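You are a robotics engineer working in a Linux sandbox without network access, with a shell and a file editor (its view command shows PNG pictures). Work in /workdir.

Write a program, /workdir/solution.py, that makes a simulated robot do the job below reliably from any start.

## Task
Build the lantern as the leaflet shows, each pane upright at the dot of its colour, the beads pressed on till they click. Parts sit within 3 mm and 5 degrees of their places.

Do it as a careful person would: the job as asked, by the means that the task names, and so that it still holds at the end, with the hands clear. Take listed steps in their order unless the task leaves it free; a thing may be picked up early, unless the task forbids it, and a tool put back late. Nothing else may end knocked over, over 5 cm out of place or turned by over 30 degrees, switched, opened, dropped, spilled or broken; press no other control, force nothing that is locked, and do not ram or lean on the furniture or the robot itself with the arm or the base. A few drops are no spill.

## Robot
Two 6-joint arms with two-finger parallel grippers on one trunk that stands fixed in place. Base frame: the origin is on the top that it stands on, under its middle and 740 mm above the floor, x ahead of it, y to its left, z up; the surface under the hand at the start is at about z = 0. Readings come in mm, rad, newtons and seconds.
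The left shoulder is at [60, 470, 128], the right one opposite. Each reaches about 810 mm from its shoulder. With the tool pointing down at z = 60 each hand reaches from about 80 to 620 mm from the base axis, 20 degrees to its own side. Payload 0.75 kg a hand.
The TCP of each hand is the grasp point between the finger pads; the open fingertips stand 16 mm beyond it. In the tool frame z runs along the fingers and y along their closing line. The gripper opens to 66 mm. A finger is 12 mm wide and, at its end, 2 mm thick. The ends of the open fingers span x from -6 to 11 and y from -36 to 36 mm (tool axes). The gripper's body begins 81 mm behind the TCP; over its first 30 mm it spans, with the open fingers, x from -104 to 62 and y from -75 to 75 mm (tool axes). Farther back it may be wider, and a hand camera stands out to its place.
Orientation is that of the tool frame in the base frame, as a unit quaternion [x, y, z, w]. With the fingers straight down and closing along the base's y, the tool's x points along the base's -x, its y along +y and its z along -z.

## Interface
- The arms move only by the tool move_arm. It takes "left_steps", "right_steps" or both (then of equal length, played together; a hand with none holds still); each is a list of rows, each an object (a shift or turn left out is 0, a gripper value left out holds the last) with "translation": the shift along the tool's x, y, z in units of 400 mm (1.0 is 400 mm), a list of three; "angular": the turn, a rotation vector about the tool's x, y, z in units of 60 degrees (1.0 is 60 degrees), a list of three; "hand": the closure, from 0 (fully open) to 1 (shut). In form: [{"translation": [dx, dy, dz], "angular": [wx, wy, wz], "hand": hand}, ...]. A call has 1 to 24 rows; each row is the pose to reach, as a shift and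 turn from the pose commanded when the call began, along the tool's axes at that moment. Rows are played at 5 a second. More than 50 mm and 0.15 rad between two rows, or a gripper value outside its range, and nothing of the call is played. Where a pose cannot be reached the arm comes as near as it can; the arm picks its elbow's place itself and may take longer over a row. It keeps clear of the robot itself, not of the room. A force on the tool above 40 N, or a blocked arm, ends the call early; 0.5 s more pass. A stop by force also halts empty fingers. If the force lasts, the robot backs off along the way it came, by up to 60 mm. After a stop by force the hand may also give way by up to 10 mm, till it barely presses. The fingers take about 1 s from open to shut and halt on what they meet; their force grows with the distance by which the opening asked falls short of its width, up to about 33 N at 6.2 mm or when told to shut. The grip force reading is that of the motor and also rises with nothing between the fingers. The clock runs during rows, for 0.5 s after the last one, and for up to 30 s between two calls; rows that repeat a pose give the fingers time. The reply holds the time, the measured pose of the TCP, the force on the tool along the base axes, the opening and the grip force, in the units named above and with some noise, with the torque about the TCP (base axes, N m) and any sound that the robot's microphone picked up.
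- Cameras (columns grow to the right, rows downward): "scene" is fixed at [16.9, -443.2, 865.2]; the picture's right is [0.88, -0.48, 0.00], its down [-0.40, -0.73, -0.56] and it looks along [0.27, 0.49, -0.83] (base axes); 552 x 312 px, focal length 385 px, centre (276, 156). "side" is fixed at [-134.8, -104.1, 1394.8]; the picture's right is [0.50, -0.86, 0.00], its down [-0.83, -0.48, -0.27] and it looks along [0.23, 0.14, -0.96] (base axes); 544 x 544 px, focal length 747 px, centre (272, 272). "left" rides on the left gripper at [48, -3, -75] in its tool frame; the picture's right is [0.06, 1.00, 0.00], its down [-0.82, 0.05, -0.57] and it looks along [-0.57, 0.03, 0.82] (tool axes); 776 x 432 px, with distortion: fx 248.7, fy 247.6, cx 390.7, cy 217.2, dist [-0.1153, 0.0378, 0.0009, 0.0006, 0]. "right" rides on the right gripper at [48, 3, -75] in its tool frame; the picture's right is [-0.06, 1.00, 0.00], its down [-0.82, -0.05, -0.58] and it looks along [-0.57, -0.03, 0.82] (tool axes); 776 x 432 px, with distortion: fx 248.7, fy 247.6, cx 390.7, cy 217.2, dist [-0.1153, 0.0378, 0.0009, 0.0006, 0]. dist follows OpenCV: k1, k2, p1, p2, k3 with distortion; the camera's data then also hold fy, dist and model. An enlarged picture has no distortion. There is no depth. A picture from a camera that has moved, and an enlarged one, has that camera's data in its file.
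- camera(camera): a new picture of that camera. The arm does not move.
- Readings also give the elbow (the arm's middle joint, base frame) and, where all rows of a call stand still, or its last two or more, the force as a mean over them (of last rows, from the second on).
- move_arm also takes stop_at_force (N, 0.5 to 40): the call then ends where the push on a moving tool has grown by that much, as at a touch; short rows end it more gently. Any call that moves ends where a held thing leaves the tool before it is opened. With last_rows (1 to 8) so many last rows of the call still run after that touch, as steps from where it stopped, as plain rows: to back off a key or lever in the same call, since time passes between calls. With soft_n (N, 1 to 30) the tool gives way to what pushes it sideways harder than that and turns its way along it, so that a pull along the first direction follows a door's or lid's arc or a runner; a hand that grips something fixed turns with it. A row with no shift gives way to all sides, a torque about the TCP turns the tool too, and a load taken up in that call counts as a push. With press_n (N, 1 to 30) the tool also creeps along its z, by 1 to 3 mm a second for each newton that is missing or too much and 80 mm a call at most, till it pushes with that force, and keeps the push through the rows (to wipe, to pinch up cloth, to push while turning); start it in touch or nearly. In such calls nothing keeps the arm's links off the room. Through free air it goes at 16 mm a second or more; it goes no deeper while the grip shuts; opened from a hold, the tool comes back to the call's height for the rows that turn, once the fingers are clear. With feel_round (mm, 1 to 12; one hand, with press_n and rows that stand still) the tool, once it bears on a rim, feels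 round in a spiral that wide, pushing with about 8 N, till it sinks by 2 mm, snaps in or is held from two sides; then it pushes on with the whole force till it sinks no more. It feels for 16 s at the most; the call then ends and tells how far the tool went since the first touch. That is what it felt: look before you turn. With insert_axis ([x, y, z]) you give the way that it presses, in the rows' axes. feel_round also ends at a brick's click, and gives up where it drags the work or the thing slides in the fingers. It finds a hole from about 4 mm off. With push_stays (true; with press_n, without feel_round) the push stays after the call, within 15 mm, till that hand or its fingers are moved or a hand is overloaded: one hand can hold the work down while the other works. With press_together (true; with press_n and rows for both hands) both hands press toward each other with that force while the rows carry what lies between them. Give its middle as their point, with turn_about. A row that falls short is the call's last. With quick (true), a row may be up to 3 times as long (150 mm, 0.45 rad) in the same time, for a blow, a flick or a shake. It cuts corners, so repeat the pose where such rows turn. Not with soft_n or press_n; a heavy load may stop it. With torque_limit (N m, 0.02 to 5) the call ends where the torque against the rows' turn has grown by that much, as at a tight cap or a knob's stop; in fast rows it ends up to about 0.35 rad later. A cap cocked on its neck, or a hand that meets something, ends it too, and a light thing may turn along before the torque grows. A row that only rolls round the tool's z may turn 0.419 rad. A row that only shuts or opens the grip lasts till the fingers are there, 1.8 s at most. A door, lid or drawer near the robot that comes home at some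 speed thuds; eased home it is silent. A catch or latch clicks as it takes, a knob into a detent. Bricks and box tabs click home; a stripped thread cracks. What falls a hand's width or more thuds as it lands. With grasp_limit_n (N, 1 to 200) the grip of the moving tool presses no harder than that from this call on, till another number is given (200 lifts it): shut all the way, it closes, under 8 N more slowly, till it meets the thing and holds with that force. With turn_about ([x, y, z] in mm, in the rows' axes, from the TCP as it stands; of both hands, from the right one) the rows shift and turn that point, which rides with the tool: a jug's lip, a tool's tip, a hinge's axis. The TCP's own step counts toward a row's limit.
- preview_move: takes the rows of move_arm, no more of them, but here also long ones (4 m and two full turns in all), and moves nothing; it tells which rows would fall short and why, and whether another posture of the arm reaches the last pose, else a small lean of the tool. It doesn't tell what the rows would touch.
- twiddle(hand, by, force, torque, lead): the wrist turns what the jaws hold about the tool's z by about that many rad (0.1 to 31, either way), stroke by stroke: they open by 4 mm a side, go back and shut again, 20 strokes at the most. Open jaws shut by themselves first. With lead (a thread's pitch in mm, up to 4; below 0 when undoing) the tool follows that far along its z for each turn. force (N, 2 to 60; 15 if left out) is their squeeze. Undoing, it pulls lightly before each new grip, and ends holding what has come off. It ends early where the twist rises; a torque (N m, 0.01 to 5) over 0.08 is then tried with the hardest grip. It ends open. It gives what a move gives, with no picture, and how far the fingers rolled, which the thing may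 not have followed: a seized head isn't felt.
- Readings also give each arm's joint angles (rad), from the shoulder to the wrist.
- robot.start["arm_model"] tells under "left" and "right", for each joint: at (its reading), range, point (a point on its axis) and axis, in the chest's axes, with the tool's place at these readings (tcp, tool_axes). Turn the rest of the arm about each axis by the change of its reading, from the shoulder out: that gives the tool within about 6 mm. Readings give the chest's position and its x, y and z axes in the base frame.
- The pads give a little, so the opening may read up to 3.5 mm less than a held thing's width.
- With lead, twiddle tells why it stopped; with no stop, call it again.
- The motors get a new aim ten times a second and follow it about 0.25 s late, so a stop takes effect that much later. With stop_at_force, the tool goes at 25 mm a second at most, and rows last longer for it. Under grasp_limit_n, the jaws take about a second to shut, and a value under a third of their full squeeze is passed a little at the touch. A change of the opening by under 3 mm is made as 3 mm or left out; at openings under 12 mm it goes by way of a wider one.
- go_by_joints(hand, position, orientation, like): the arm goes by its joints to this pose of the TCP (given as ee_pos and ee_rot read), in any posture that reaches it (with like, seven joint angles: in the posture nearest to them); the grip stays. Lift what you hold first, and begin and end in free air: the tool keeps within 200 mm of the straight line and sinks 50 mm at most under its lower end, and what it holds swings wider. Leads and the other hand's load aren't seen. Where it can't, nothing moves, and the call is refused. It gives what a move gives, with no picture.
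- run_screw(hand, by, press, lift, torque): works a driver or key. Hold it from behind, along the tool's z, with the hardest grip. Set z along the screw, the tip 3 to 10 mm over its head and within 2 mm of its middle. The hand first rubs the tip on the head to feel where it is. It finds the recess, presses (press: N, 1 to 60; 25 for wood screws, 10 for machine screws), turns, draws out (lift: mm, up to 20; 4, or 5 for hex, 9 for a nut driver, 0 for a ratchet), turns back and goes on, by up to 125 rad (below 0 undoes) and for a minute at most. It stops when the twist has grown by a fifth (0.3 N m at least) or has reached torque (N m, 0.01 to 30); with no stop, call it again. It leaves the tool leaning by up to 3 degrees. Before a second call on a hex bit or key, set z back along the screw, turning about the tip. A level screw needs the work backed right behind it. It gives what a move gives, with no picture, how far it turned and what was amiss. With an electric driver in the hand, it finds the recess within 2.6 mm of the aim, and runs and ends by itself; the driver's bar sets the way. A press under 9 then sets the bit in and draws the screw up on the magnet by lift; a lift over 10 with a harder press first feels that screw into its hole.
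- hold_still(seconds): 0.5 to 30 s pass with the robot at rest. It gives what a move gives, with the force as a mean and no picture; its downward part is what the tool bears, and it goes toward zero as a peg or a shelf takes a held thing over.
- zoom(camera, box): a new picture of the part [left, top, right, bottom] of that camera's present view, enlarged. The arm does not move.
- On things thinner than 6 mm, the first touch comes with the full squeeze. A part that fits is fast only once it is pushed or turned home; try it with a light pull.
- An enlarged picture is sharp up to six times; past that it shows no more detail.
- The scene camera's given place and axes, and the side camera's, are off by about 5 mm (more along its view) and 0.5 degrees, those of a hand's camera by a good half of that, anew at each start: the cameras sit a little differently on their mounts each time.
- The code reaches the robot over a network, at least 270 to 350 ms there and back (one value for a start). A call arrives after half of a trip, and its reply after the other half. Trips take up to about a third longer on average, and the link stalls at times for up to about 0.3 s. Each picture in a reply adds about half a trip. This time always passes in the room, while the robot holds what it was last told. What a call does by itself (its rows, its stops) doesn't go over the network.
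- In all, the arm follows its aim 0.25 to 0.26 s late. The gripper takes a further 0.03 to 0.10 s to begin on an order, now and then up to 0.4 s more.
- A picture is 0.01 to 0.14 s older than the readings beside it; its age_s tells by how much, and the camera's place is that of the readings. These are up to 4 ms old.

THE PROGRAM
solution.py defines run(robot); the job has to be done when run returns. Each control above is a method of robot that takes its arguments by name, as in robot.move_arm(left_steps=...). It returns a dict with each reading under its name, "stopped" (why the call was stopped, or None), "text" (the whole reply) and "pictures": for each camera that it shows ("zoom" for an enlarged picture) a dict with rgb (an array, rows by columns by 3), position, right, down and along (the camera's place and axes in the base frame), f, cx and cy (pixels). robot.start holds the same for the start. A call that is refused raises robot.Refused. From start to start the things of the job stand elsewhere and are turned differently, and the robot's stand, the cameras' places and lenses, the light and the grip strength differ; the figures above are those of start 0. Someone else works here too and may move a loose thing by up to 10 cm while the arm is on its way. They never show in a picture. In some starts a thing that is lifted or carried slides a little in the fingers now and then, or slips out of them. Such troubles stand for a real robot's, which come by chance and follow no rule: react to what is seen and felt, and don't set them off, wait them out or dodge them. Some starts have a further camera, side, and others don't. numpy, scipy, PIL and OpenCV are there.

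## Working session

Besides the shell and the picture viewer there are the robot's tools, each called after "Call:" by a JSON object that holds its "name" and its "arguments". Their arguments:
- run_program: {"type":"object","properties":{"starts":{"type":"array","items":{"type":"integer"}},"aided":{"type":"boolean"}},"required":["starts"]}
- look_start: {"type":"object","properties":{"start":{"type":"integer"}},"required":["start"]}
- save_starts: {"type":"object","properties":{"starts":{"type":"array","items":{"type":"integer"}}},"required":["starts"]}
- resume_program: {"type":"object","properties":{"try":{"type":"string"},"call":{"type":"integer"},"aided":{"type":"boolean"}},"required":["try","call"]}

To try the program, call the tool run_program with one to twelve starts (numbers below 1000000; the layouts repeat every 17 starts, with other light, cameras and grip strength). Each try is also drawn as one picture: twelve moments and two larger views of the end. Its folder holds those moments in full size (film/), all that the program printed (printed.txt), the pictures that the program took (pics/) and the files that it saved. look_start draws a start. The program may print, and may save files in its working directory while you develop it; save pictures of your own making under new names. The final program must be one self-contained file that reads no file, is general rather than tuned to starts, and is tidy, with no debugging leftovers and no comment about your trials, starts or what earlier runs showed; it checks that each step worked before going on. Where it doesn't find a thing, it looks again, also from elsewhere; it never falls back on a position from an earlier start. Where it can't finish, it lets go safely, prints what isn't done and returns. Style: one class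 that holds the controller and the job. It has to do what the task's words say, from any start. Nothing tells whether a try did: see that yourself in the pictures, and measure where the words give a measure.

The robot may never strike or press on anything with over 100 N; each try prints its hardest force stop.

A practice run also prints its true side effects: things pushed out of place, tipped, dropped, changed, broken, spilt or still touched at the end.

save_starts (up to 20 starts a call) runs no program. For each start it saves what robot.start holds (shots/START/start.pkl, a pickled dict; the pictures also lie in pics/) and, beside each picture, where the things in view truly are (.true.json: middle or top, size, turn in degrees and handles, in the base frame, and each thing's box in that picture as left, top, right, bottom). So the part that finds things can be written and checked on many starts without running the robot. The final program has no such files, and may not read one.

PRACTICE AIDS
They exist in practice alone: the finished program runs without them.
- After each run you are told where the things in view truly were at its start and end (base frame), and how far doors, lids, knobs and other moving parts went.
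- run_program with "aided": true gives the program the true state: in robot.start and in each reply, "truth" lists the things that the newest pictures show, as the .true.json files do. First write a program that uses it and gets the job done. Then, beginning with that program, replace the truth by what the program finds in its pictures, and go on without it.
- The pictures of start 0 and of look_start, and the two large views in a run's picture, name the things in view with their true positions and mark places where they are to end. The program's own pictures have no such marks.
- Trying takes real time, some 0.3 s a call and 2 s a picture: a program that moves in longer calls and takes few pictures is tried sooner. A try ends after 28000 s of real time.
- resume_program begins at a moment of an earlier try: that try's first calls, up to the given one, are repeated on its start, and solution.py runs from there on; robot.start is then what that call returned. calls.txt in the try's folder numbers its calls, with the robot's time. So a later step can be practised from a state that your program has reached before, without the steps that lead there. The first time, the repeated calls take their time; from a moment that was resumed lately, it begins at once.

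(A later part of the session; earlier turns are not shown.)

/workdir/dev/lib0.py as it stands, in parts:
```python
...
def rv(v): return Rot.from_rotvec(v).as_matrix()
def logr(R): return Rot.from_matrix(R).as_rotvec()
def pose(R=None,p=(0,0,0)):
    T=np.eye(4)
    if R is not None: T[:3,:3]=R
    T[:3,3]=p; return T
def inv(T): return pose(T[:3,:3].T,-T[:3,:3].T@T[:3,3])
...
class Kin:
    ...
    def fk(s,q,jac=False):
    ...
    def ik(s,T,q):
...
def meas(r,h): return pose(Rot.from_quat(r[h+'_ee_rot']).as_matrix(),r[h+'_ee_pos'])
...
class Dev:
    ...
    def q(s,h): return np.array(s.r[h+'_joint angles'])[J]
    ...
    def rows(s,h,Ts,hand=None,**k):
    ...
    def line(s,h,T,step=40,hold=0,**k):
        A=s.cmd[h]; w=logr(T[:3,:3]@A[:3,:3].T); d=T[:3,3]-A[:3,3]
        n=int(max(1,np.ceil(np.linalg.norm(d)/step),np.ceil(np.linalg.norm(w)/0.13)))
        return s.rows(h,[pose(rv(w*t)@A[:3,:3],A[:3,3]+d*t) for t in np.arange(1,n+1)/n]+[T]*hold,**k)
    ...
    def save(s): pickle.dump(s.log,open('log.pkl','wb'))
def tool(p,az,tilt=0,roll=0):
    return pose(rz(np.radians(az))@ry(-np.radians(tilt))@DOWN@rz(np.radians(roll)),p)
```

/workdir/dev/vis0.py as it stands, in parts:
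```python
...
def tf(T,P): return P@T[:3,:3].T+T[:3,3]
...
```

```bash
cd /workdir; cat > dev/cal2.py <<'E'
import sys; sys.path.insert(0,'/workdir/dev'); sys.path.insert(0,'/workdir')
from vis0 import *
from scipy.optimize import least_squares
np.set_printoptions(precision=2,suppress=True,linewidth=200)
def grav(k,q):
    T,Jm=k.fk(q,True)
    A=Jm[3:].T
    out=np.zeros(6)
    Tl=np.eye(4); pts=[]
    for i in range(6):
        pts.append(Tl[:3,:3]@k.pt[i]+Tl[:3,3]); R=rv(k.ax[i]*(q[i]-k.at[i])); Tl=Tl@pose(R,k.pt[i]-R@k.pt[i])
    masses=[(0.8,(pts[1]+2*pts[2])/3,1),(0.5,(pts[2]+pts[4])/2,2),(0.3,pts[4],3),(0.7,tf(T,np.array([-10,0,-105.])),5)]
    for m,c,last in masses:
        for i in range(last+1): out[i]+=A[i]@np.cross(c-pts[i],[0,0,-9.81*m])/1000
    return out
for run in sys.argv[1:]:
    st,res=pickle.load(open(f'runs/{run}/cal.pkl','rb'))
    for h in('left','right'):
        k=Kin(st['start'],h); he=st['he'][h]
        D=[r for r in res if r['h']==h]
        for r in D:
            r['T']=r['Tc']@inv(he); r['q']=k.ik(r['T'],np.array(r['e']['r'][h+'_joint angles'])[J])[0]; r['g']=grav(k,r['q'])
        F=[r for r in D if r['tag']=='fine']; D=[r for r in D if r['tag']=='cal']+F[:1]
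        def resid(x,mode,D=D):
            out=[]
            for r in D:
                dq=x[:6]+(x[12:18]*r['g'] if mode>0 else 0)+(x[18:24]*np.tanh(r['g']/0.05) if mode>1 else 0)
                P=pose(rv(x[27:30]),x[24:27])@k.fk(r['q']+dq)@pose(rv(x[9:12]),x[6:9])
                Q=r['Tt']@inv(he); out.append(np.r_[P[:3,3]-Q[:3,3],np.degrees(logr(P[:3,:3]@Q[:3,:3].T))])
            return np.array(out)
        pri=np.r_[[.05]*6,[5]*3,[.05]*3,[.03]*6,[.02]*6,[10]*3,[.02]*3]
        print(run,h,'raw',np.sqrt((resid(np.zeros(30),0)**2).mean(0)))
        for mode in(0,1,2):
            x=least_squares(lambda x:np.r_[(resid(x,mode)*[2,2,2,6,6,6]).ravel(),x/pri],np.zeros(30),x_scale=pri).x
            print('  ',mode,np.sqrt((resid(x,mode)**2).mean(0)),'off',np.degrees(x[:6]),'he',x[6:9],np.degrees(x[9:12]),'W',x[24:27],np.degrees(x[27:30]))
            if mode: print('        flex',np.degrees(x[12:18]),'lash',np.degrees(x[18:24]))
        if len(F)>1 and run=='005_start8':
            e=resid(x,2,F)
            for r,ee in zip(F,e): print('      cmd',r['e']['cmd'][h][:3,3]-F[0]['e']['cmd'][h][:3,3],'read',r['T'][:3,3]-F[0]['T'][:3,3],'err',ee-e[0])
E
time python3 dev/cal2.py 005_start0 005_start8 005_start15 005_start3
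```

```text
005_start0 left raw [5.23 9.85 5.8  0.54 5.76 2.34]
   0 [0.29 0.25 0.22 0.11 0.05 0.03] off [-1.49 -0.3   0.06  3.91  3.3   0.88] he [-0.79  0.99  2.52] [ 0.2  -0.18 -0.88] W [8.21 3.61 2.63] [-0.24  0.43 -0.59]
   1 [0.31 0.21 0.21 0.09 0.05 0.03] off [-1.49 -0.31 -0.25  3.88  3.4   0.89] he [-0.77  1.    2.51] [ 0.2  -0.17 -0.89] W [8.35 3.17 3.13] [-0.33  0.39 -0.61]
        flex [-0.    0.01  0.09  0.26 -0.4   0.34] lash [ 0. -0. -0.  0.  0. -0.]
   2 [0.27 0.19 0.19 0.08 0.06 0.03] off [-1.51 -0.29 -0.13  3.91  3.4   0.88] he [-0.76  1.04  2.48] [ 0.19 -0.17 -0.88] W [8.33 2.97 3.09] [-0.33  0.39 -0.61]
        flex [ 0.    0.01  0.07 -0.16 -0.5   0.01] lash [-0.   -0.05 -0.02  0.09  0.04  0.07]
005_start0 right raw [2.57 1.36 2.22 0.48 0.16 0.74]
   0 [0.1  0.13 0.19 0.03 0.02 0.02] off [-0.05  0.25 -0.16  0.13 -0.47  0.25] he [-1.84 -1.38 -3.07] [ 0.1  -0.12  0.25] W [-2.33  1.04 -0.8 ] [ 0.06 -0.2  -0.25]
   1 [0.1  0.13 0.19 0.03 0.01 0.02] off [-0.05  0.29 -0.07  0.13 -0.5   0.25] he [-1.87 -1.38 -2.65] [ 0.1  -0.12  0.25] W [-2.29  1.19  0.07] [ 0.13 -0.24 -0.24]
        flex [-0.    0.   -0.02  0.15  0.14  0.08] lash [ 0. -0. -0. -0. -0. -0.]
   2 [0.1  0.12 0.19 0.03 0.01 0.02] off [-0.05  0.25 -0.06  0.12 -0.62  0.25] he [-1.88 -1.38 -2.64] [ 0.1  -0.12  0.25] W [-2.29  1.18  0.1 ] [ 0.13 -0.24 -0.24]
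        flex [ 0.    0.   -0.02  0.05  0.12 -0.01] lash [ 0.    0.04 -0.01  0.02  0.12  0.02]
005_start8 left raw [2.91 3.26 2.01 0.79 1.62 0.29]
   0 [0.19 0.16 0.19 0.03 0.03 0.02] off [ 0.46  0.19  0.23 -1.68 -0.47  0.05] he [ 2.38  2.93 -1.94] [-0.34  0.09 -0.05] W [-1.25 -1.64  0.75] [-0.07 -0.19  0.04]
   1 [0.19 0.14 0.19 0.03 0.03 0.02] off [ 0.45  0.16  0.25 -1.66 -0.45  0.06] he [ 2.34  2.93 -1.7 ] [-0.34  0.08 -0.05] W [-1.07 -1.94  1.3 ] [-0.14 -0.24  0.02]
        flex [-0.    0.01  0.    0.25 -0.   -0.04] lash [-0. -0.  0. -0.  0.  0.]
   2 [0.18 0.14 0.19 0.03 0.03 0.02] off [ 0.45  0.14  0.22 -1.66 -0.46  0.05] he [ 2.34  2.94 -1.72] [-0.34  0.08 -0.05] W [-1.11 -1.93  1.27] [-0.13 -0.23  0.02]
        flex [ 0.    0.01  0.01  0.18 -0.01 -0.02] lash [-0.    0.02  0.03  0.01  0.   -0.01]
      cmd [0. 0. 0.] read [0. 0. 0.] err [0. 0. 0. 0. 0. 0.]
      cmd [3. 0. 0.] read [ 0.2 -0.1  0.1] err [ 0.28 -0.18 -0.02  0.01  0.02 -0.  ]
      cmd [6. 0. 0.] read [0.18 0.03 0.05] err [ 0.18 -0.03 -0.26 -0.01  0.   -0.  ]
      cmd [9. 0. 0.] read [3.25 1.18 0.49] err [ 0.18 -0.07 -0.06 -0.01  0.02 -0.  ]
      cmd [6. 0. 0.] read [3.41 0.86 0.83] err [ 0.14 -0.08 -0.03 -0.    0.01  0.  ]
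      cmd [3. 0. 0.] read [2.69 0.39 0.74] err [ 0.29 -0.23 -0.16  0.01  0.   -0.02]
      cmd [0. 0. 0.] read [-0.19 -0.62  0.76] err [ 0.16 -0.1  -0.15 -0.02  0.01 -0.01]
      cmd [-3.  0.  0.] read [-3.57 -0.8  -0.89] err [ 0.23 -0.13  0.17  0.02  0.01 -0.01]
      cmd [-3.  3.  0.] read [-4.76  2.01 -1.59] err [ 0.22  0.09 -0.08  0.02  0.02 -0.01]
      cmd [-3.  6.  0.] read [-5.61  4.43 -0.69] err [ 0.46 -0.25 -0.15  0.01  0.    0.01]
      cmd [-3.  9.  0.] read [-6.94  7.44 -1.06] err [ 0.15  0.02 -0.2   0.02  0.01 -0.01]
      cmd [-3.  6.  0.] read [-6.95  7.67 -1.  ] err [ 0.17 -0.02 -0.22  0.01  0.02 -0.01]
      cmd [-3.  3.  0.] read [-6.74  6.66  0.66] err [ 0.03 -0.22 -0.08  0.02  0.02  0.01]
      cmd [-3.  0.  0.] read [-5.62  3.91  3.16] err [ 0.09 -0.18  0.01  0.    0.01 -0.01]
      cmd [-3. -3.  0.] read [-4.63  0.8   2.81] err [ 0.29 -0.09 -0.2   0.02  0.    0.  ]
      cmd [-3. -3.  3.] read [-4.68  0.82  5.47] err [ 0.34  0.04 -0.38 -0.01  0.02 -0.01]
      cmd [-3. -3.  6.] read [-4.8   0.56  8.32] err [ 0.3  -0.13 -0.11  0.02  0.02  0.  ]
      cmd [-3. -3.  9.] read [-4.87  0.39 11.  ] err [ 0.22 -0.   -0.02 -0.   -0.   -0.01]
      cmd [-3. -3.  6.] read [-4.53 -1.16 11.22] err [ 0.27 -0.08 -0.21  0.01  0.01 -0.01]
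      cmd [-3. -3.  3.] read [-4.35 -1.84 10.24] err [ 0.34 -0.19 -0.2  -0.01  0.   -0.01]
      cmd [-3. -3.  0.] read [-4.47 -2.21  7.59] err [ 0.26 -0.34 -0.11 -0.01  0.01 -0.03]
      cmd [-3. -3. -3.] read [-4.79 -2.09  4.36] err [ 0.1  -0.26 -0.24 -0.01  0.02 -0.01]
005_start8 right raw [1.59 3.56 3.64 0.96 2.02 0.94]
   0 [0.12 0.11 0.15 0.02 0.03 0.02] off [ 0.89 -0.26  0.4  -2.66 -0.49  0.84] he [-1.91 -0.57  1.73] [ 0.28 -0.02  0.84] W [-1.05  1.8  -1.56] [-0.12  0.03  0.06]
   1 [0.12 0.11 0.15 0.02 0.02 0.01] off [ 0.88 -0.28  0.28 -2.66 -0.48  0.84] he [-1.93 -0.58  1.86] [ 0.28 -0.02  0.84] W [-1.02  2.01 -1.15] [-0.08  0.01  0.06]
        flex [ 0.    0.01  0.04  0.06 -0.02 -0.2 ] lash [-0.  0.  0.  0. -0.  0.]
   2 [0.12 0.11 0.15 0.02 0.02 0.01] off [ 0.89 -0.24  0.24 -2.65 -0.41  0.84] he [-1.92 -0.58  1.87] [ 0.28 -0.02  0.84] W [-1.01  2.   -1.13] [-0.08  0.01  0.06]
        flex [-0.    0.01  0.04  0.12 -0.02  0.  ] lash [ 0.   -0.04  0.04 -0.01 -0.07 -0.02]
005_start15 left raw [3.2  2.87 7.26 1.12 0.94 1.35]
   0 [0.11 0.12 0.15 0.03 0.02 0.02] off [ 0.03  0.36 -0.24 -0.04  1.49  0.87] he [-2.91 -0.36  6.09] [-0.03 -0.17 -0.87] W [ 3.19  1.11 -0.15] [-0.07 -0.26 -0.33]
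   1 [0.1  0.12 0.14 0.03 0.02 0.02] off [ 0.04  0.41 -0.25 -0.05  1.5   0.87] he [-2.92 -0.37  6.12] [-0.04 -0.17 -0.87] W [ 3.19  1.23 -0.17] [-0.07 -0.25 -0.33]
        flex [-0.   -0.01 -0.    0.02  0.01 -0.01] lash [-0.  0.  0.  0. -0.  0.]
   2 [0.1  0.12 0.14 0.03 0.02 0.02] off [ 0.04  0.36 -0.22 -0.04  1.5   0.88] he [-2.91 -0.38  6.13] [-0.03 -0.17 -0.88] W [ 3.21  1.26 -0.17] [-0.07 -0.26 -0.33]
        flex [ 0.   -0.01 -0.    0.05 -0.03 -0.  ] lash [-0.    0.06 -0.04 -0.01  0.01 -0.  ]
005_start15 right raw [1.74 3.81 3.56 1.36 0.56 1.02]
   0 [0.13 0.11 0.1  0.02 0.02 0.02] off [-0.37  0.33  0.24 -0.23  1.14  0.43] he [-0.89 -0.66  0.08] [ 0.22 -0.04  0.43] W [0.82 1.66 1.03] [ 0.25 -0.36  0.05]
   1 [0.12 0.1  0.1  0.02 0.02 0.02] off [-0.37  0.31  0.11 -0.22  1.16  0.43] he [-0.91 -0.66  0.18] [ 0.22 -0.04  0.43] W [0.88 1.8  1.3 ] [ 0.28 -0.37  0.06]
        flex [ 0.    0.01  0.04  0.06 -0.03 -0.28] lash [ 0.  0. -0.  0. -0. -0.]
   2 [0.12 0.1  0.1  0.02 0.02 0.02] off [-0.37  0.26  0.09 -0.22  1.    0.44] he [-0.9  -0.67  0.18] [ 0.22 -0.04  0.44] W [0.89 1.78 1.26] [ 0.27 -0.37  0.06]
        flex [ 0.    0.01  0.04  0.11 -0.05 -0.  ] lash [ 0.    0.04  0.01 -0.01  0.16 -0.03]
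005_start3 left raw [5.13 3.52 4.33 0.32 1.58 0.89]
   0 [0.13 0.14 0.16 0.03 0.03 0.02] off [-0.22 -0.02  0.18  0.8   0.68  0.65] he [ 2.64  1.6  -4.24] [-0.23 -0.43 -0.65] W [4.4  1.65 1.48] [-0.13  0.03 -0.41]
   1 [0.13 0.14 0.16 0.03 0.03 0.02] off [-0.23 -0.04  0.33  0.8   0.67  0.65] he [ 2.63  1.6  -4.13] [-0.23 -0.43 -0.65] W [4.47 1.51 1.75] [-0.16  0.01 -0.42]
        flex [ 0.    0.   -0.03  0.06  0.07 -0.06] lash [ 0. -0.  0.  0.  0. -0.]
   2 [0.13 0.14 0.16 0.03 0.03 0.02] off [-0.23 -0.04  0.29  0.79  0.67  0.65] he [ 2.64  1.59 -4.12] [-0.23 -0.43 -0.65] W [4.46 1.5  1.76] [-0.16  0.01 -0.42]
        flex [ 0.    0.   -0.03  0.11  0.09  0.01] lash [-0.   -0.01  0.05 -0.02 -0.   -0.01]
005_start3 right raw [2.48 3.95 4.78 1.23 0.79 3.15]
   0 [0.1  0.09 0.14 0.02 0.02 0.02] off [-0.89 -0.36  0.75  1.78 -0.61 -2.2 ] he [ 1.82 -1.13 -3.27] [-0.03  0.13 -2.2 ] W [-0.51  1.6   2.94] [ 0.34  0.12 -0.18]
   1 [0.09 0.09 0.14 0.02 0.02 0.01] off [-0.9  -0.37  0.73  1.78 -0.61 -2.2 ] he [ 1.8  -1.12 -3.08] [-0.02  0.13 -2.2 ] W [-0.49  1.76  3.44] [ 0.38  0.1  -0.17]
        flex [ 0.    0.    0.01  0.08  0.02 -0.15] lash [ 0. -0. -0.  0.  0.  0.]
   2 [0.09 0.09 0.14 0.02 0.02 0.01] off [-0.9  -0.32  0.63  1.78 -0.69 -2.2 ] he [ 1.8  -1.12 -3.08] [-0.02  0.13 -2.2 ] W [-0.5   1.75  3.45] [ 0.38  0.11 -0.17]
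        flex [-0.    0.    0.01  0.1   0.    0.  ] lash [-0.   -0.05  0.1  -0.    0.08 -0.02]
real	0m11.508s
user	0m11.518s
sys	0m0.066s
```

```bash
cd /workdir; cat > dev/cal3.py <<'E'
import sys; sys.path.insert(0,'/workdir/dev')
from vis0 import *
np.set_printoptions(precision=1,suppress=True,linewidth=200)
log=pickle.load(open('runs/005_start8/log.pkl','rb'))
for h in ('left','right'):
  k=Kin(log[0]['start'],h)
  for e in log:
    if e['kind']=='pic' and e['cam']==h and e['tag']=='cal':
        r=e['r']; qr=np.array(r[h+'_joint angles'])[J]; T=meas(r,h); q=k.ik(T,qr)[0]; qc=k.ik(e['cmd'][h],qr)[0]
        tau=k.fk(q,True)[1].T@np.r_[np.array(r.get(h+'_mean force',r[h+'_wrist_force']))/1000,r[h+'_torque']]
        print(h,'q-qr',(q-qr)*1000,'qc-q',(qc-q)*1000,'tau',tau.round(2).tolist(), e['cmd'][h][:3,3]-T[:3,3])
E
python3 dev/cal3.py
cat > solution.py <<'E'
import sys; sys.path.insert(0,'/workdir/dev')
from lib0 import *
def run(robot):
    d=Dev(robot); h='left'; k=d.kin[h]
    d.log.append(dict(kind='start',start={k:v for k,v in robot.start.items() if k!='pictures'},he=d.he))
    d.line('right',tool([330,-470,300],0))
    d.line(h,tool([330,100,230],-54,20),hold=2)
    q0=k.ik(d.cmd[h],d.q(h))[0]
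    def go(qs,tag):
        d.rows(h,[k.fk(q0+q) for q in qs]); d.log[-1]['tag']=tag; d.log[-1]['dq']=qs[-1]
    sc=np.array([1,1,1,2,2,2])*1e-3
    for s in list(range(0,20))+list(range(20,-20,-1))+list(range(-20,1)): go([sc*s]*2,'ramp')
    for i in range(8):
        go([sc*s for s in (-15,-30,-22,-15,-9,-5,-2,0,0)],'uni')
    for i in range(8):
        go([sc*s for s in (-15,-30,-15,0,0)],'unifast')
    for i in range(8):
        go([sc*s for s in (15,30,22,15,9,5,2,0,0)],'uni-')
    for i in range(6):
        go([sc*s*(-1)**i for s in (20,20,-16,-16,13,13,-11,-11,9,9,-7.5,-7.5,6,6,-5,-5,4,4,-3,-3,2,2,0,0)],'dith2')
    for i in range(6):
        go([sc*s*(-1)**(i+j) for j,s in enumerate(np.r_[np.geomspace(25,3,22),0,0])],'dith1')
    d.save()
E
```

```text
left q-qr [ 0.1  2.6 -4.7  2.5  3.6 -1.1] qc-q [ -0.2  10.3 -10.8   5.3   3.4   5.3] tau [-0.25, 2.2, 3.95, -0.02, 3.83, -0.14] [-0.3 -1.9 -2.2]
left q-qr [ 0.   0.6 -1.8  0.8  0.7 -1.5] qc-q [ -5.1 -11.1   3.1   3.8   3.4  -6.4] tau [0.3, -0.71, -3.99, 0.18, -2.99, 0.14] [0.  3.  3.9]
left q-qr [-1.4 -0.3 -0.6  0.7 -0.4 -0.7] qc-q [  2.7  11.6 -13.3   8.    2.   -7.3] tau [-0.03, 0.95, 3.29, -0.21, 2.31, 0.09] [-1.3 -3.9 -1.2]
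left q-qr [ 0.9  1.3 -1.4 -0.7  2.9  0.5] qc-q [-5.4 -4.7 -6.4 10.3 -0.4 -3.6] tau [0.28, -0.48, -3.55, -0.39, -2.56, -0.15] [0.5 0.6 4.2]
left q-qr [-0.2  1.6 -1.2  0.1  1.1 -0.2] qc-q [ -2.3  17.9 -21.5   2.5   7.5  -4. ] tau [0.11, 1.42, 3.58, -0.05, 2.51, 0.17] [ 2.6 -2.5 -1.7]
left q-qr [-1.  -0.  -0.8  0.1 -1.1 -0. ] qc-q [ 2.8 -3.9 -4.8  4.   8.2  2.6] tau [-0.28, -0.13, -3.15, -0.13, -2.1, -0.12] [-2.1  0.1  2.9]
left q-qr [-0.6  0.1 -0.7  1.9 -0.9 -1.1] qc-q [ -4.9  10.2 -14.    4.3   5.   -4.7] tau [0.57, 0.91, 3.59, 0.16, 2.32, 0.13] [ 2.5 -1.7  0. ]
left q-qr [-0.5 -0.4 -0.1  0.2 -0.2  0.6] qc-q [ 2.2 -0.5 -3.6  7.1  1.3  1.5] tau [-0.42, -0.15, -3.07, -0.24, -1.88, -0.08] [-1.7 -1.3  1.4]
left q-qr [-0.2  0.6 -0.4  1.1 -2.1  0.4] qc-q [  3.7  10.6 -15.4   5.1   3.7  -3.3] tau [-0.23, 1.34, 3.9, 0.01, 2.44, 0.09] [-1.2 -3.9  0.4]
left q-qr [ 1.2 -0.2 -1.  -0.3  0.2  1.8] qc-q [-5.3 -3.6 -5.1  2.7 11.2 -6.1] tau [0.1, -0.34, -3.48, 0.1, -2.61, 0.17] [0.2 2.5 2.9]
left q-qr [-3.2 -0.5 -0.4  1.7 -1.  -2.1] qc-q [ 5.7 12.1 -9.2  3.1 10.4  0.3] tau [-0.33, -0.51, -2.57, -0.5, -1.19, -0.06] [-1.1 -1.9 -0.6]
left q-qr [ 0.  -0.3  2.1  0.9 -1.5  0.3] qc-q [ -4.9  15.4 -19.7   2.    8.9  -3.7] tau [0.71, 1.71, 4.13, 0.05, 2.9, 0.12] [ 3.2 -1.4 -1.1]
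left q-qr [ 1.   1.   0.1 -2.2  0.8  0.9] qc-q [ 0.  -7.  -8.5 -2.9  7.5 15.2] tau [-0.46, -0.4, -3.63, 0.21, -2.88, -0.11] [-1.1  1.4  5.4]
left q-qr [-0.9  1.1 -2.7 -0.5  2.6  2.2] qc-q [ 0.4  7.6 -8.7  3.8  0.7  0.8] tau [-0.06, 1.46, 4.08, -0.28, 2.99, -0.09] [ 0.  -2.1 -0.9]
left q-qr [ 0.8 -1.6  1.6  0.6 -1.3 -0.4] qc-q [-2.3 -5.8 -8.2  8.2  8.1  1.2] tau [-0.02, -0.41, -3.8, -0.18, -2.79, -0.14] [-0.8  0.8  5. ]
left q-qr [ 1.7  1.2 -2.8 -2.1  2.6  2.1] qc-q [-12.1   7.3  -9.1   7.2  10.   -6.8] tau [0.57, -0.5, -2.83, 0.46, -1.37, 0.01] [3.1 0.3 0.4]
left q-qr [-0.2 -0.2  0.6  0.9 -1.5 -1.8] qc-q [  4.6  11.6  -7.7 -12.3   0.9   8.7] tau [0.13, -0.58, -1.59, 0.69, -0.33, 0.1] [ 1.8  0.3 -1.6]
left q-qr [ 0.   0.2  0.5  0.4  0.8 -1. ] qc-q [  3.4  17.  -22.4  -3.2   9.6   2.9] tau [-0.16, 0.9, 3.41, -0.1, 2.1, -0.14] [ 1.5 -3.6 -0.5]
right q-qr [-1.4 -0.1  0.7 -0.1  1.1 -0.3] qc-q [ 0.2  0.7 -1.7  7.9  3.8 -2.3] tau [-0.7, -0.14, -2.71, 0.32, -1.49, 0.08] [-1.2  0.6  0.8]
right q-qr [ 0.4 -0.6  1.1  0.4 -1.4  0.3] qc-q [  0.4   5.2 -12.1  11.4  -2.1  -2.1] tau [-0.9, 0.74, 3.49, 0.03, 1.98, -0.04] [-1.1  3.6  2.3]
right q-qr [-0.1  1.5 -3.9  0.   3.4 -0.3] qc-q [ -8.6   1.4   0.3   8.6  -2.2 -12.9] tau [0.76, 2.23, 4.24, -0.04, 3.58, 0.15] [ 2.5 -1.1 -0.5]
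right q-qr [ 1.4 -0.1 -0.7 -1.6  1.9  1.8] qc-q [ -2.  -11.1   1.6  15.1  -2.2 -12.1] tau [0.17, -0.17, -3.06, -0.46, -1.66, -0.03] [-1.6 -1.1  2.7]
right q-qr [ 0.6 -0.7 -0.9  0.2  0.2  1.1] qc-q [-11.6  10.9 -17.1  11.3   4.    3.1] tau [0.41, 0.92, 3.19, 0.08, 1.6, -0.13] [3.  2.7 2.1]
right q-qr [ 0.3  0.9  0.4 -0.7 -1.3 -0.5] qc-q [ -6.5   7.2 -12.1  11.8   0.    5.6] tau [0.61, 1.07, 3.74, -0.22, 2.22, -0.19] [1.9 3.  1.6]
right q-qr [-2.9  1.6 -0.8  5.5  0.8 -2.9] qc-q [-7.4 -6.   2.1  9.9  1.9 -3.1] tau [-0.39, -0.17, -2.55, 0.16, -1.4, -0.02] [ 0.7 -1.3  1.4]
right q-qr [ 0.4  0.9 -2.1  0.1  1.4 -0.9] qc-q [-7.   4.5 -7.9  0.2 -1.9 -8.1] tau [0.51, 1.16, 3.76, 0.02, 2.13, 0.14] [3.9 0.2 1.2]
right q-qr [-0.5  0.5 -0.8  0.3  0.5 -0.7] qc-q [ 2.3  1.9 -2.2  4.6 -2.1  5.7] tau [-0.34, 0.63, 2.23, -0.08, 1.75, -0.12] [-1.4  1.6 -0.1]
right q-qr [-0.5 -3.3  4.   0.8 -3.9  2. ] qc-q [ -3.  -11.9  -0.5  11.7   1.3  -0.2] tau [-0.35, -0.34, -2.45, -0.2, -2.08, -0.11] [-1.7 -2.3  5.4]
right q-qr [ 0.7  0.2  0.1  1.3  0.  -1.5] qc-q [ -8.6 -12.3   6.7  12.6  -2.5  -6.6] tau [0.4, -0.23, -3.47, 0.18, -2.19, 0.06] [ 0.7 -2.3  2.9]
right q-qr [-0.  -0.3 -0.5  1.1  1.2  0.5] qc-q [ -7.2   5.   -9.8   7.6  -0.5 -12.5] tau [0.72, 1.25, 3.94, 0.0, 2.44, 0.11] [2.8 1.6 1.3]
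right q-qr [ 1.  -0.2  1.   0.6  0.2 -2.2] qc-q [ -3.4 -15.6   3.1   6.5  -4.7  -4.2] tau [-0.18, 0.77, -1.66, 0.12, -1.56, 0.11] [-0.5 -1.5  6.9]
right q-qr [-1.3  0.9 -2.8 -1.4  2.4 -2. ] qc-q [  4.6 -14.1   4.2   8.1  -0.6   7.3] tau [-1.41, 0.44, -2.95, 0.03, -2.19, -0.17] [-4.   0.   5.7]
right q-qr [-0.1  1.  -0.  -0.7 -0.5 -1.2] qc-q [ 2.8 -0.8  1.4 -0.1 -4.9 -5.8] tau [-0.01, 1.85, 4.22, -0.06, 3.39, 0.11] [-0.7  1.3  0.1]
right q-qr [ 0.3 -0.1 -0.2  0.3  0.2  0. ] qc-q [ -0.4  -9.8   0.7   6.1   1.7 -10.5] tau [-0.24, -0.47, -3.46, -0.01, -2.12, 0.13] [-1.5 -1.4  3.3]
right q-qr [ 1.1 -0.   0.6 -0.6 -0.7 -1.7] qc-q [ 0.2 -3.1  0.6 10.8 -4.5 -2.8] tau [-0.22, -0.4, -3.01, -0.51, -1.38, -0.05] [-1.6  0.6  0.8]
right q-qr [-0.3  0.6 -0.9  1.3  1.  -0.8] qc-q [ -5.6   7.9 -15.2   8.    3.7  -5.4] tau [-0.15, 1.48, 4.23, 0.33, 2.78, 0.05] [2.2 1.9 0.8]
```

Call:
{"name": "run_program", "arguments": {"starts": [0,8,15], "aided": true}}

```text
start 0: the program crashed; ended at 166 s after 108 calls; force stops 0; side effects: none; picture: runs/006_start0/film.png
truly, at the start (base frame, mm): lantern base middle [320.0, 52.0, 62.0], turned 156.0 degrees; battery tea light middle [261.0, 355.0, 18.0], turned 102.0 degrees; grooved post middle [165.0, 96.0, 45.0], turned -75.0 degrees; grooved post middle [85.0, 229.0, 45.0], turned 174.0 degrees; grooved post middle [268.0, 280.0, 45.0], turned 59.0 degrees; grooved post middle [344.0, 208.0, 45.0], turned -125.0 degrees; lantern pane middle [238.0, -161.0, 51.0], turned -5.0 degrees; lantern pane middle [228.0, -263.0, 51.0], turned -5.0 degrees; lantern pane middle [242.0, -114.0, 51.0], turned -5.0 degrees; lantern pane middle [233.0, -214.0, 51.0], turned -5.0 degrees; lantern roof middle [357.0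, 515.0, 21.0], turned 36.0 degrees; cap bead middle [140.0, 6.0, 9.0], turned -158.0 degrees; cap bead middle [86.0, -159.0, 9.0], turned -105.0 degrees; cap bead middle [124.0, -33.0, 9.0], turned -102.0 degrees; cap bead middle [193.0, -39.0, 9.0], turned -4.0 degrees; slotted block middle [235.0, -187.0, 11.0], turned -95.0 degrees
truly, at the end (base frame, mm): lantern base middle [320.0, 52.0, 62.0], turned 156.0 degrees; battery tea light middle [261.0, 355.0, 18.0], turned 102.0 degrees; grooved post middle [165.0, 96.0, 45.0], turned -75.0 degrees; grooved post middle [85.0, 229.0, 45.0], turned 174.0 degrees; grooved post middle [268.0, 280.0, 45.0], turned 59.0 degrees; grooved post middle [344.0, 208.0, 45.0], turned -125.0 degrees; lantern pane middle [238.0, -161.0, 51.0], turned -5.0 degrees; lantern pane middle [228.0, -263.0, 51.0], turned -5.0 degrees; lantern pane middle [242.0, -114.0, 51.0], turned -5.0 degrees; lantern pane middle [233.0, -214.0, 51.0], turned -5.0 degrees; lantern roof middle [357.0, 515.0, 21.0], turned 36.0 degrees; cap bead middle [140.0, 6.0, 9.0], turned -158.0 degrees; cap bead middle [86.0, -159.0, 9.0], turned -105.0 degrees; cap bead middle [124.0, -33.0, 9.0], turned -102.0 degrees; cap bead middle [193.0, -39.0, 9.0], turned -4.0 degrees; leaflet middle [564.0, 2.0, 133.0], turned -85.0 degrees
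Traceback (most recent call last):
  File "solution.py", line 20, in run
    go([sc*s*(-1)**i for s in (20,20,-16,-16,13,13,-11,-11,9,9,-7.5,-7.5,6,6,-5,-5,4,4,-3,-3,2,2,0,0)],'dith2')
    ~~^^^^^^^^^^^^^^^^^^^^^^^^^^^^^^^^^^^^^^^^^^^^^^^^^^^^^^^^^^^^^^^^^^^^^^^^^^^^^^^^^^^^^^^^^^^^^^^^^^^^^^^^^
  File "solution.py", line 10, in go
    d.rows(h,[k.fk(q0+q) for q in qs]); d.log[-1]['tag']=tag; d.log[-1]['dq']=qs[-1]
    ~~~~~~^^^^^^^^^^^^^^^^^^^^^^^^^^^^
  File "/workdir/dev/lib0.py", line 72, in rows
    s.r=s.robot.move_arm(**{h+'_steps':rows},**k); s.cmd[h]=T.copy()
        ~~~~~~~~~~~~~~~~^^^^^^^^^^^^^^^^^^^^^^^^^
Refused: row 3 steps farther than a row can; nothing moved

start 8: the program crashed; ended at 160 s after 108 calls; force stops 0; side effects: none; picture: runs/006_start8/film.png
truly, at the start (base frame, mm): lantern base middle [251.0, 19.0, 62.0], turned -88.0 degrees; battery tea light middle [332.0, 171.0, 18.0], turned -59.0 degrees; grooved post middle [436.0, 58.0, 45.0], turned 178.0 degrees; grooved post middle [427.0, 149.0, 45.0], turned 122.0 degrees; grooved post middle [211.0, 319.0, 45.0], turned 41.0 degrees; grooved post middle [379.0, 31.0, 45.0], turned 104.0 degrees; lantern pane middle [417.0, -154.0, 51.0], turned -33.0 degrees; lantern pane middle [361.0, -240.0, 51.0], turned -33.0 degrees; lantern pane middle [443.0, -114.0, 51.0], turned -33.0 degrees; lantern pane middle [388.0, -198.0, 51.0], turned -33.0 degrees; lantern roof middle [319.0, 338.0, 21.0], turned -82.0 degrees; cap bead middle [122.0, -25.0, 9.0], turned -57.0 degrees; cap bead middle [136.0, -123.0, 9.0], turned -90.0 degrees; cap bead middle [280.0, -80.0, 9.0], turned -115.0 degrees; cap bead middle [175.0, -133.0, 9.0], turned -77.0 degrees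; slotted block middle [402.0, -176.0, 11.0], turned -123.0 degrees
truly, at the end (base frame, mm): lantern base middle [251.0, 19.0, 62.0], turned -88.0 degrees; battery tea light middle [332.0, 171.0, 18.0], turned -59.0 degrees; grooved post middle [436.0, 58.0, 45.0], turned 178.0 degrees; grooved post middle [427.0, 149.0, 45.0], turned 122.0 degrees; grooved post middle [211.0, 319.0, 45.0], turned 41.0 degrees; grooved post middle [379.0, 31.0, 45.0], turned 104.0 degrees; lantern pane middle [417.0, -154.0, 51.0], turned -33.0 degrees; lantern pane middle [361.0, -240.0, 51.0], turned -33.0 degrees; lantern pane middle [443.0, -114.0, 51.0], turned -33.0 degrees; lantern pane middle [388.0, -198.0, 51.0], turned -33.0 degrees; lantern roof middle [319.0, 338.0, 21.0], turned -82.0 degrees; cap bead middle [122.0, -25.0, 9.0], turned -57.0 degrees; cap bead middle [136.0, -123.0, 9.0], turned -90.0 degrees; cap bead middle [280.0, -80.0, 9.0], turned -115.0 degrees; cap bead middle [175.0, -133.0, 9.0], turned -77.0 degrees; leaflet middle [646.0, 85.0, 133.0], turned -91.0 degrees
Traceback (most recent call last):
  File "solution.py", line 20, in run
    go([sc*s*(-1)**i for s in (20,20,-16,-16,13,13,-11,-11,9,9,-7.5,-7.5,6,6,-5,-5,4,4,-3,-3,2,2,0,0)],'dith2')
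    ~~^^^^^^^^^^^^^^^^^^^^^^^^^^^^^^^^^^^^^^^^^^^^^^^^^^^^^^^^^^^^^^^^^^^^^^^^^^^^^^^^^^^^^^^^^^^^^^^^^^^^^^^^^
  File "solution.py", line 10, in go
    d.rows(h,[k.fk(q0+q) for q in qs]); d.log[-1]['tag']=tag; d.log[-1]['dq']=qs[-1]
    ~~~~~~^^^^^^^^^^^^^^^^^^^^^^^^^^^^
  File "/workdir/dev/lib0.py", line 72, in rows
    s.r=s.robot.move_arm(**{h+'_steps':rows},**k); s.cmd[h]=T.copy()
        ~~~~~~~~~~~~~~~~^^^^^^^^^^^^^^^^^^^^^^^^^
Refused: row 3 steps farther than a row can; nothing moved

start 15: the program crashed; ended at 163 s after 108 calls; force stops 0; side effects: none; picture: runs/006_start15/film.png
truly, at the start (base frame, mm): lantern base middle [275.0, 50.0, 62.0], turned -89.0 degrees; battery tea light middle [284.0, 205.0, 18.0], turned -122.0 degrees; grooved post middle [222.0, 339.0, 45.0], turned 56.0 degrees; grooved post middle [417.0, 211.0, 45.0], turned -135.0 degrees; grooved post middle [378.0, 412.0, 45.0], turned -29.0 degrees; grooved post middle [113.0, 136.0, 45.0], turned -168.0 degrees; lantern pane middle [454.0, -145.0, 51.0], turned -9.0 degrees; lantern pane middle [438.0, -247.0, 51.0], turned -9.0 degrees; lantern pane middle [461.0, -98.0, 51.0], turned -9.0 degrees; lantern pane middle [446.0, -197.0, 51.0], turned -9.0 degrees; lantern roof middle [269.0, 446.0, 21.0], turned 75.0 degrees; cap bead middle [228.0, -58.0, 9.0], turned -151.0 degrees; cap bead middle [117.0, -82.0, 9.0], turned -94.0 degrees; cap bead middle [365.0, -74.0, 9.0], turned 130.0 degrees; cap bead middle [89.0, -15.0, 9.0], turned -140.0 degrees; slotted block middle [450.0, -171.0, 11.0], turned -99.0 degrees
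truly, at the end (base frame, mm): lantern base middle [275.0, 50.0, 62.0], turned -89.0 degrees; battery tea light middle [284.0, 205.0, 18.0], turned -122.0 degrees; grooved post middle [222.0, 339.0, 45.0], turned 56.0 degrees; grooved post middle [417.0, 211.0, 45.0], turned -135.0 degrees; grooved post middle [378.0, 412.0, 45.0], turned -29.0 degrees; grooved post middle [113.0, 136.0, 45.0], turned -168.0 degrees; lantern pane middle [454.0, -145.0, 51.0], turned -9.0 degrees; lantern pane middle [438.0, -247.0, 51.0], turned -9.0 degrees; lantern pane middle [461.0, -98.0, 51.0], turned -9.0 degrees; lantern pane middle [446.0, -197.0, 51.0], turned -9.0 degrees; lantern roof middle [269.0, 446.0, 21.0], turned 75.0 degrees; cap bead middle [228.0, -58.0, 9.0], turned -151.0 degrees; cap bead middle [117.0, -82.0, 9.0], turned -94.0 degrees; cap bead middle [365.0, -74.0, 9.0], turned 130.0 degrees; cap bead middle [89.0, -15.0, 9.0], turned -140.0 degrees; leaflet middle [646.0, 53.0, 133.0], turned -88.0 degrees
Traceback (most recent call last):
  File "solution.py", line 20, in run
    go([sc*s*(-1)**i for s in (20,20,-16,-16,13,13,-11,-11,9,9,-7.5,-7.5,6,6,-5,-5,4,4,-3,-3,2,2,0,0)],'dith2')
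    ~~^^^^^^^^^^^^^^^^^^^^^^^^^^^^^^^^^^^^^^^^^^^^^^^^^^^^^^^^^^^^^^^^^^^^^^^^^^^^^^^^^^^^^^^^^^^^^^^^^^^^^^^^^
  File "solution.py", line 10, in go
    d.rows(h,[k.fk(q0+q) for q in qs]); d.log[-1]['tag']=tag; d.log[-1]['dq']=qs[-1]
    ~~~~~~^^^^^^^^^^^^^^^^^^^^^^^^^^^^
  File "/workdir/dev/lib0.py", line 72, in rows
    s.r=s.robot.move_arm(**{h+'_steps':rows},**k); s.cmd[h]=T.copy()
        ~~~~~~~~~~~~~~~~^^^^^^^^^^^^^^^^^^^^^^^^^
Refused: row 3 steps farther than a row can; nothing moved
```

```bash
cd /workdir; python3 - <<'E'
s=open('solution.py').read()
s=s.replace("(20,20,-16,-16,13,13,-11,-11,9,9,-7.5,-7.5,6,6,-5,-5,4,4,-3,-3,2,2,0,0)","(14,14,-12,-12,10,10,-8.5,-8.5,7,7,-6,-6,5,5,-4,-4,3,3,-2,-2,1,1,0,0)").replace("geomspace(25,3,22)","geomspace(14,3,22)")
s=s.replace("d.log[-1]['dq']=qs[-1]","d.log[-1]['dq']=qs[-1]; d.save()")
open('solution.py','w').write(s)
E
cat > dev/cal4.py <<'E'
import sys; sys.path.insert(0,'/workdir/dev')
from vis0 import *
np.set_printoptions(precision=1,suppress=True,linewidth=200,floatmode='fixed')
for n,run in enumerate(sys.argv[1:]):
    log=pickle.load(open(f'runs/{run}/log.pkl','rb')); h='left'; k=Kin(log[0]['start'],h); q0=None; print(run)
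    for e in log:
        if 'dq' not in e: continue
        r=e['r']; qr=np.array(r[h+'_joint angles'])[J]; T=meas(r,h); q=k.ik(T,qr)[0]
        if q0 is None: q0=k.ik(e['cmd'][h],qr)[0]; p0=e['cmd'][h][:3,3]
        if e['tag']!='ramp' or n==0: print(e['tag'],round(e['dq'][0]*1000),(q-q0)*1000,T[:3,3]-p0,np.array(r.get(h+'_mean force',[0])))
E
```

```text
(no output)
```

Call:
{"name": "run_program", "arguments": {"starts": [0,15]}}

```text
start 0: the program ran to its end; ended at 233 s after 119 calls; force stops 0; side effects: none; picture: runs/007_start0/film.png
truly, at the start (base frame, mm): lantern base middle [320.0, 52.0, 62.0], turned 156.0 degrees; battery tea light middle [261.0, 355.0, 18.0], turned 102.0 degrees; grooved post middle [165.0, 96.0, 45.0], turned -75.0 degrees; grooved post middle [85.0, 229.0, 45.0], turned 174.0 degrees; grooved post middle [268.0, 280.0, 45.0], turned 59.0 degrees; grooved post middle [344.0, 208.0, 45.0], turned -125.0 degrees; lantern pane middle [238.0, -161.0, 51.0], turned -5.0 degrees; lantern pane middle [228.0, -263.0, 51.0], turned -5.0 degrees; lantern pane middle [242.0, -114.0, 51.0], turned -5.0 degrees; lantern pane middle [233.0, -214.0, 51.0], turned -5.0 degrees; lantern roof middle [357.0, 515.0, 21.0], turned 36.0 degrees; cap bead middle [140.0, 6.0, 9.0], turned -158.0 degrees; cap bead middle [86.0, -159.0, 9.0], turned -105.0 degrees; cap bead middle [124.0, -33.0, 9.0], turned -102.0 degrees; cap bead middle [193.0, -39.0, 9.0], turned -4.0 degrees; slotted block middle [235.0, -187.0, 11.0], turned -95.0 degrees
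truly, at the end (base frame, mm): lantern base middle [320.0, 52.0, 62.0], turned 156.0 degrees; battery tea light middle [261.0, 355.0, 18.0], turned 102.0 degrees; grooved post middle [165.0, 96.0, 45.0], turned -75.0 degrees; grooved post middle [85.0, 229.0, 45.0], turned 174.0 degrees; grooved post middle [268.0, 280.0, 45.0], turned 59.0 degrees; grooved post middle [344.0, 208.0, 45.0], turned -125.0 degrees; lantern pane middle [238.0, -161.0, 51.0], turned -5.0 degrees; lantern pane middle [228.0, -263.0, 51.0], turned -5.0 degrees; lantern pane middle [242.0, -114.0, 51.0], turned -5.0 degrees; lantern pane middle [233.0, -214.0, 51.0], turned -5.0 degrees; lantern roof middle [357.0, 515.0, 21.0], turned 36.0 degrees; cap bead middle [140.0, 6.0, 9.0], turned -158.0 degrees; cap bead middle [86.0, -159.0, 9.0], turned -105.0 degrees; cap bead middle [124.0, -33.0, 9.0], turned -102.0 degrees; cap bead middle [193.0, -39.0, 9.0], turned -4.0 degrees; leaflet middle [564.0, 2.0, 133.0], turned -85.0 degrees

start 15: the program ran to its end; ended at 230 s after 119 calls; force stops 0; side effects: none; picture: runs/007_start15/film.png
truly, at the start (base frame, mm): lantern base middle [275.0, 50.0, 62.0], turned -89.0 degrees; battery tea light middle [284.0, 205.0, 18.0], turned -122.0 degrees; grooved post middle [222.0, 339.0, 45.0], turned 56.0 degrees; grooved post middle [417.0, 211.0, 45.0], turned -135.0 degrees; grooved post middle [378.0, 412.0, 45.0], turned -29.0 degrees; grooved post middle [113.0, 136.0, 45.0], turned -168.0 degrees; lantern pane middle [454.0, -145.0, 51.0], turned -9.0 degrees; lantern pane middle [438.0, -247.0, 51.0], turned -9.0 degrees; lantern pane middle [461.0, -98.0, 51.0], turned -9.0 degrees; lantern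 pane middle [446.0, -197.0, 51.0], turned -9.0 degrees; lantern roof middle [269.0, 446.0, 21.0], turned 75.0 degrees; cap bead middle [228.0, -58.0, 9.0], turned -151.0 degrees; cap bead middle [117.0, -82.0, 9.0], turned -94.0 degrees; cap bead middle [365.0, -74.0, 9.0], turned 130.0 degrees; cap bead middle [89.0, -15.0, 9.0], turned -140.0 degrees; slotted block middle [450.0, -171.0, 11.0], turned -99.0 degrees
truly, at the end (base frame, mm): lantern base middle [275.0, 50.0, 62.0], turned -89.0 degrees; battery tea light middle [284.0, 205.0, 18.0], turned -122.0 degrees; grooved post middle [222.0, 339.0, 45.0], turned 56.0 degrees; grooved post middle [417.0, 211.0, 45.0], turned -135.0 degrees; grooved post middle [378.0, 412.0, 45.0], turned -29.0 degrees; grooved post middle [113.0, 136.0, 45.0], turned -168.0 degrees; lantern pane middle [454.0, -145.0, 51.0], turned -9.0 degrees; lantern pane middle [438.0, -247.0, 51.0], turned -9.0 degrees; lantern pane middle [461.0, -98.0, 51.0], turned -9.0 degrees; lantern pane middle [446.0, -197.0, 51.0], turned -9.0 degrees; lantern roof middle [269.0, 446.0, 21.0], turned 75.0 degrees; cap bead middle [228.0, -58.0, 9.0], turned -151.0 degrees; cap bead middle [117.0, -82.0, 9.0], turned -94.0 degrees; cap bead middle [365.0, -74.0, 9.0], turned 130.0 degrees; cap bead middle [89.0, -15.0, 9.0], turned -140.0 degrees; leaflet middle [646.0, 53.0, 133.0], turned -88.0 degrees
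```

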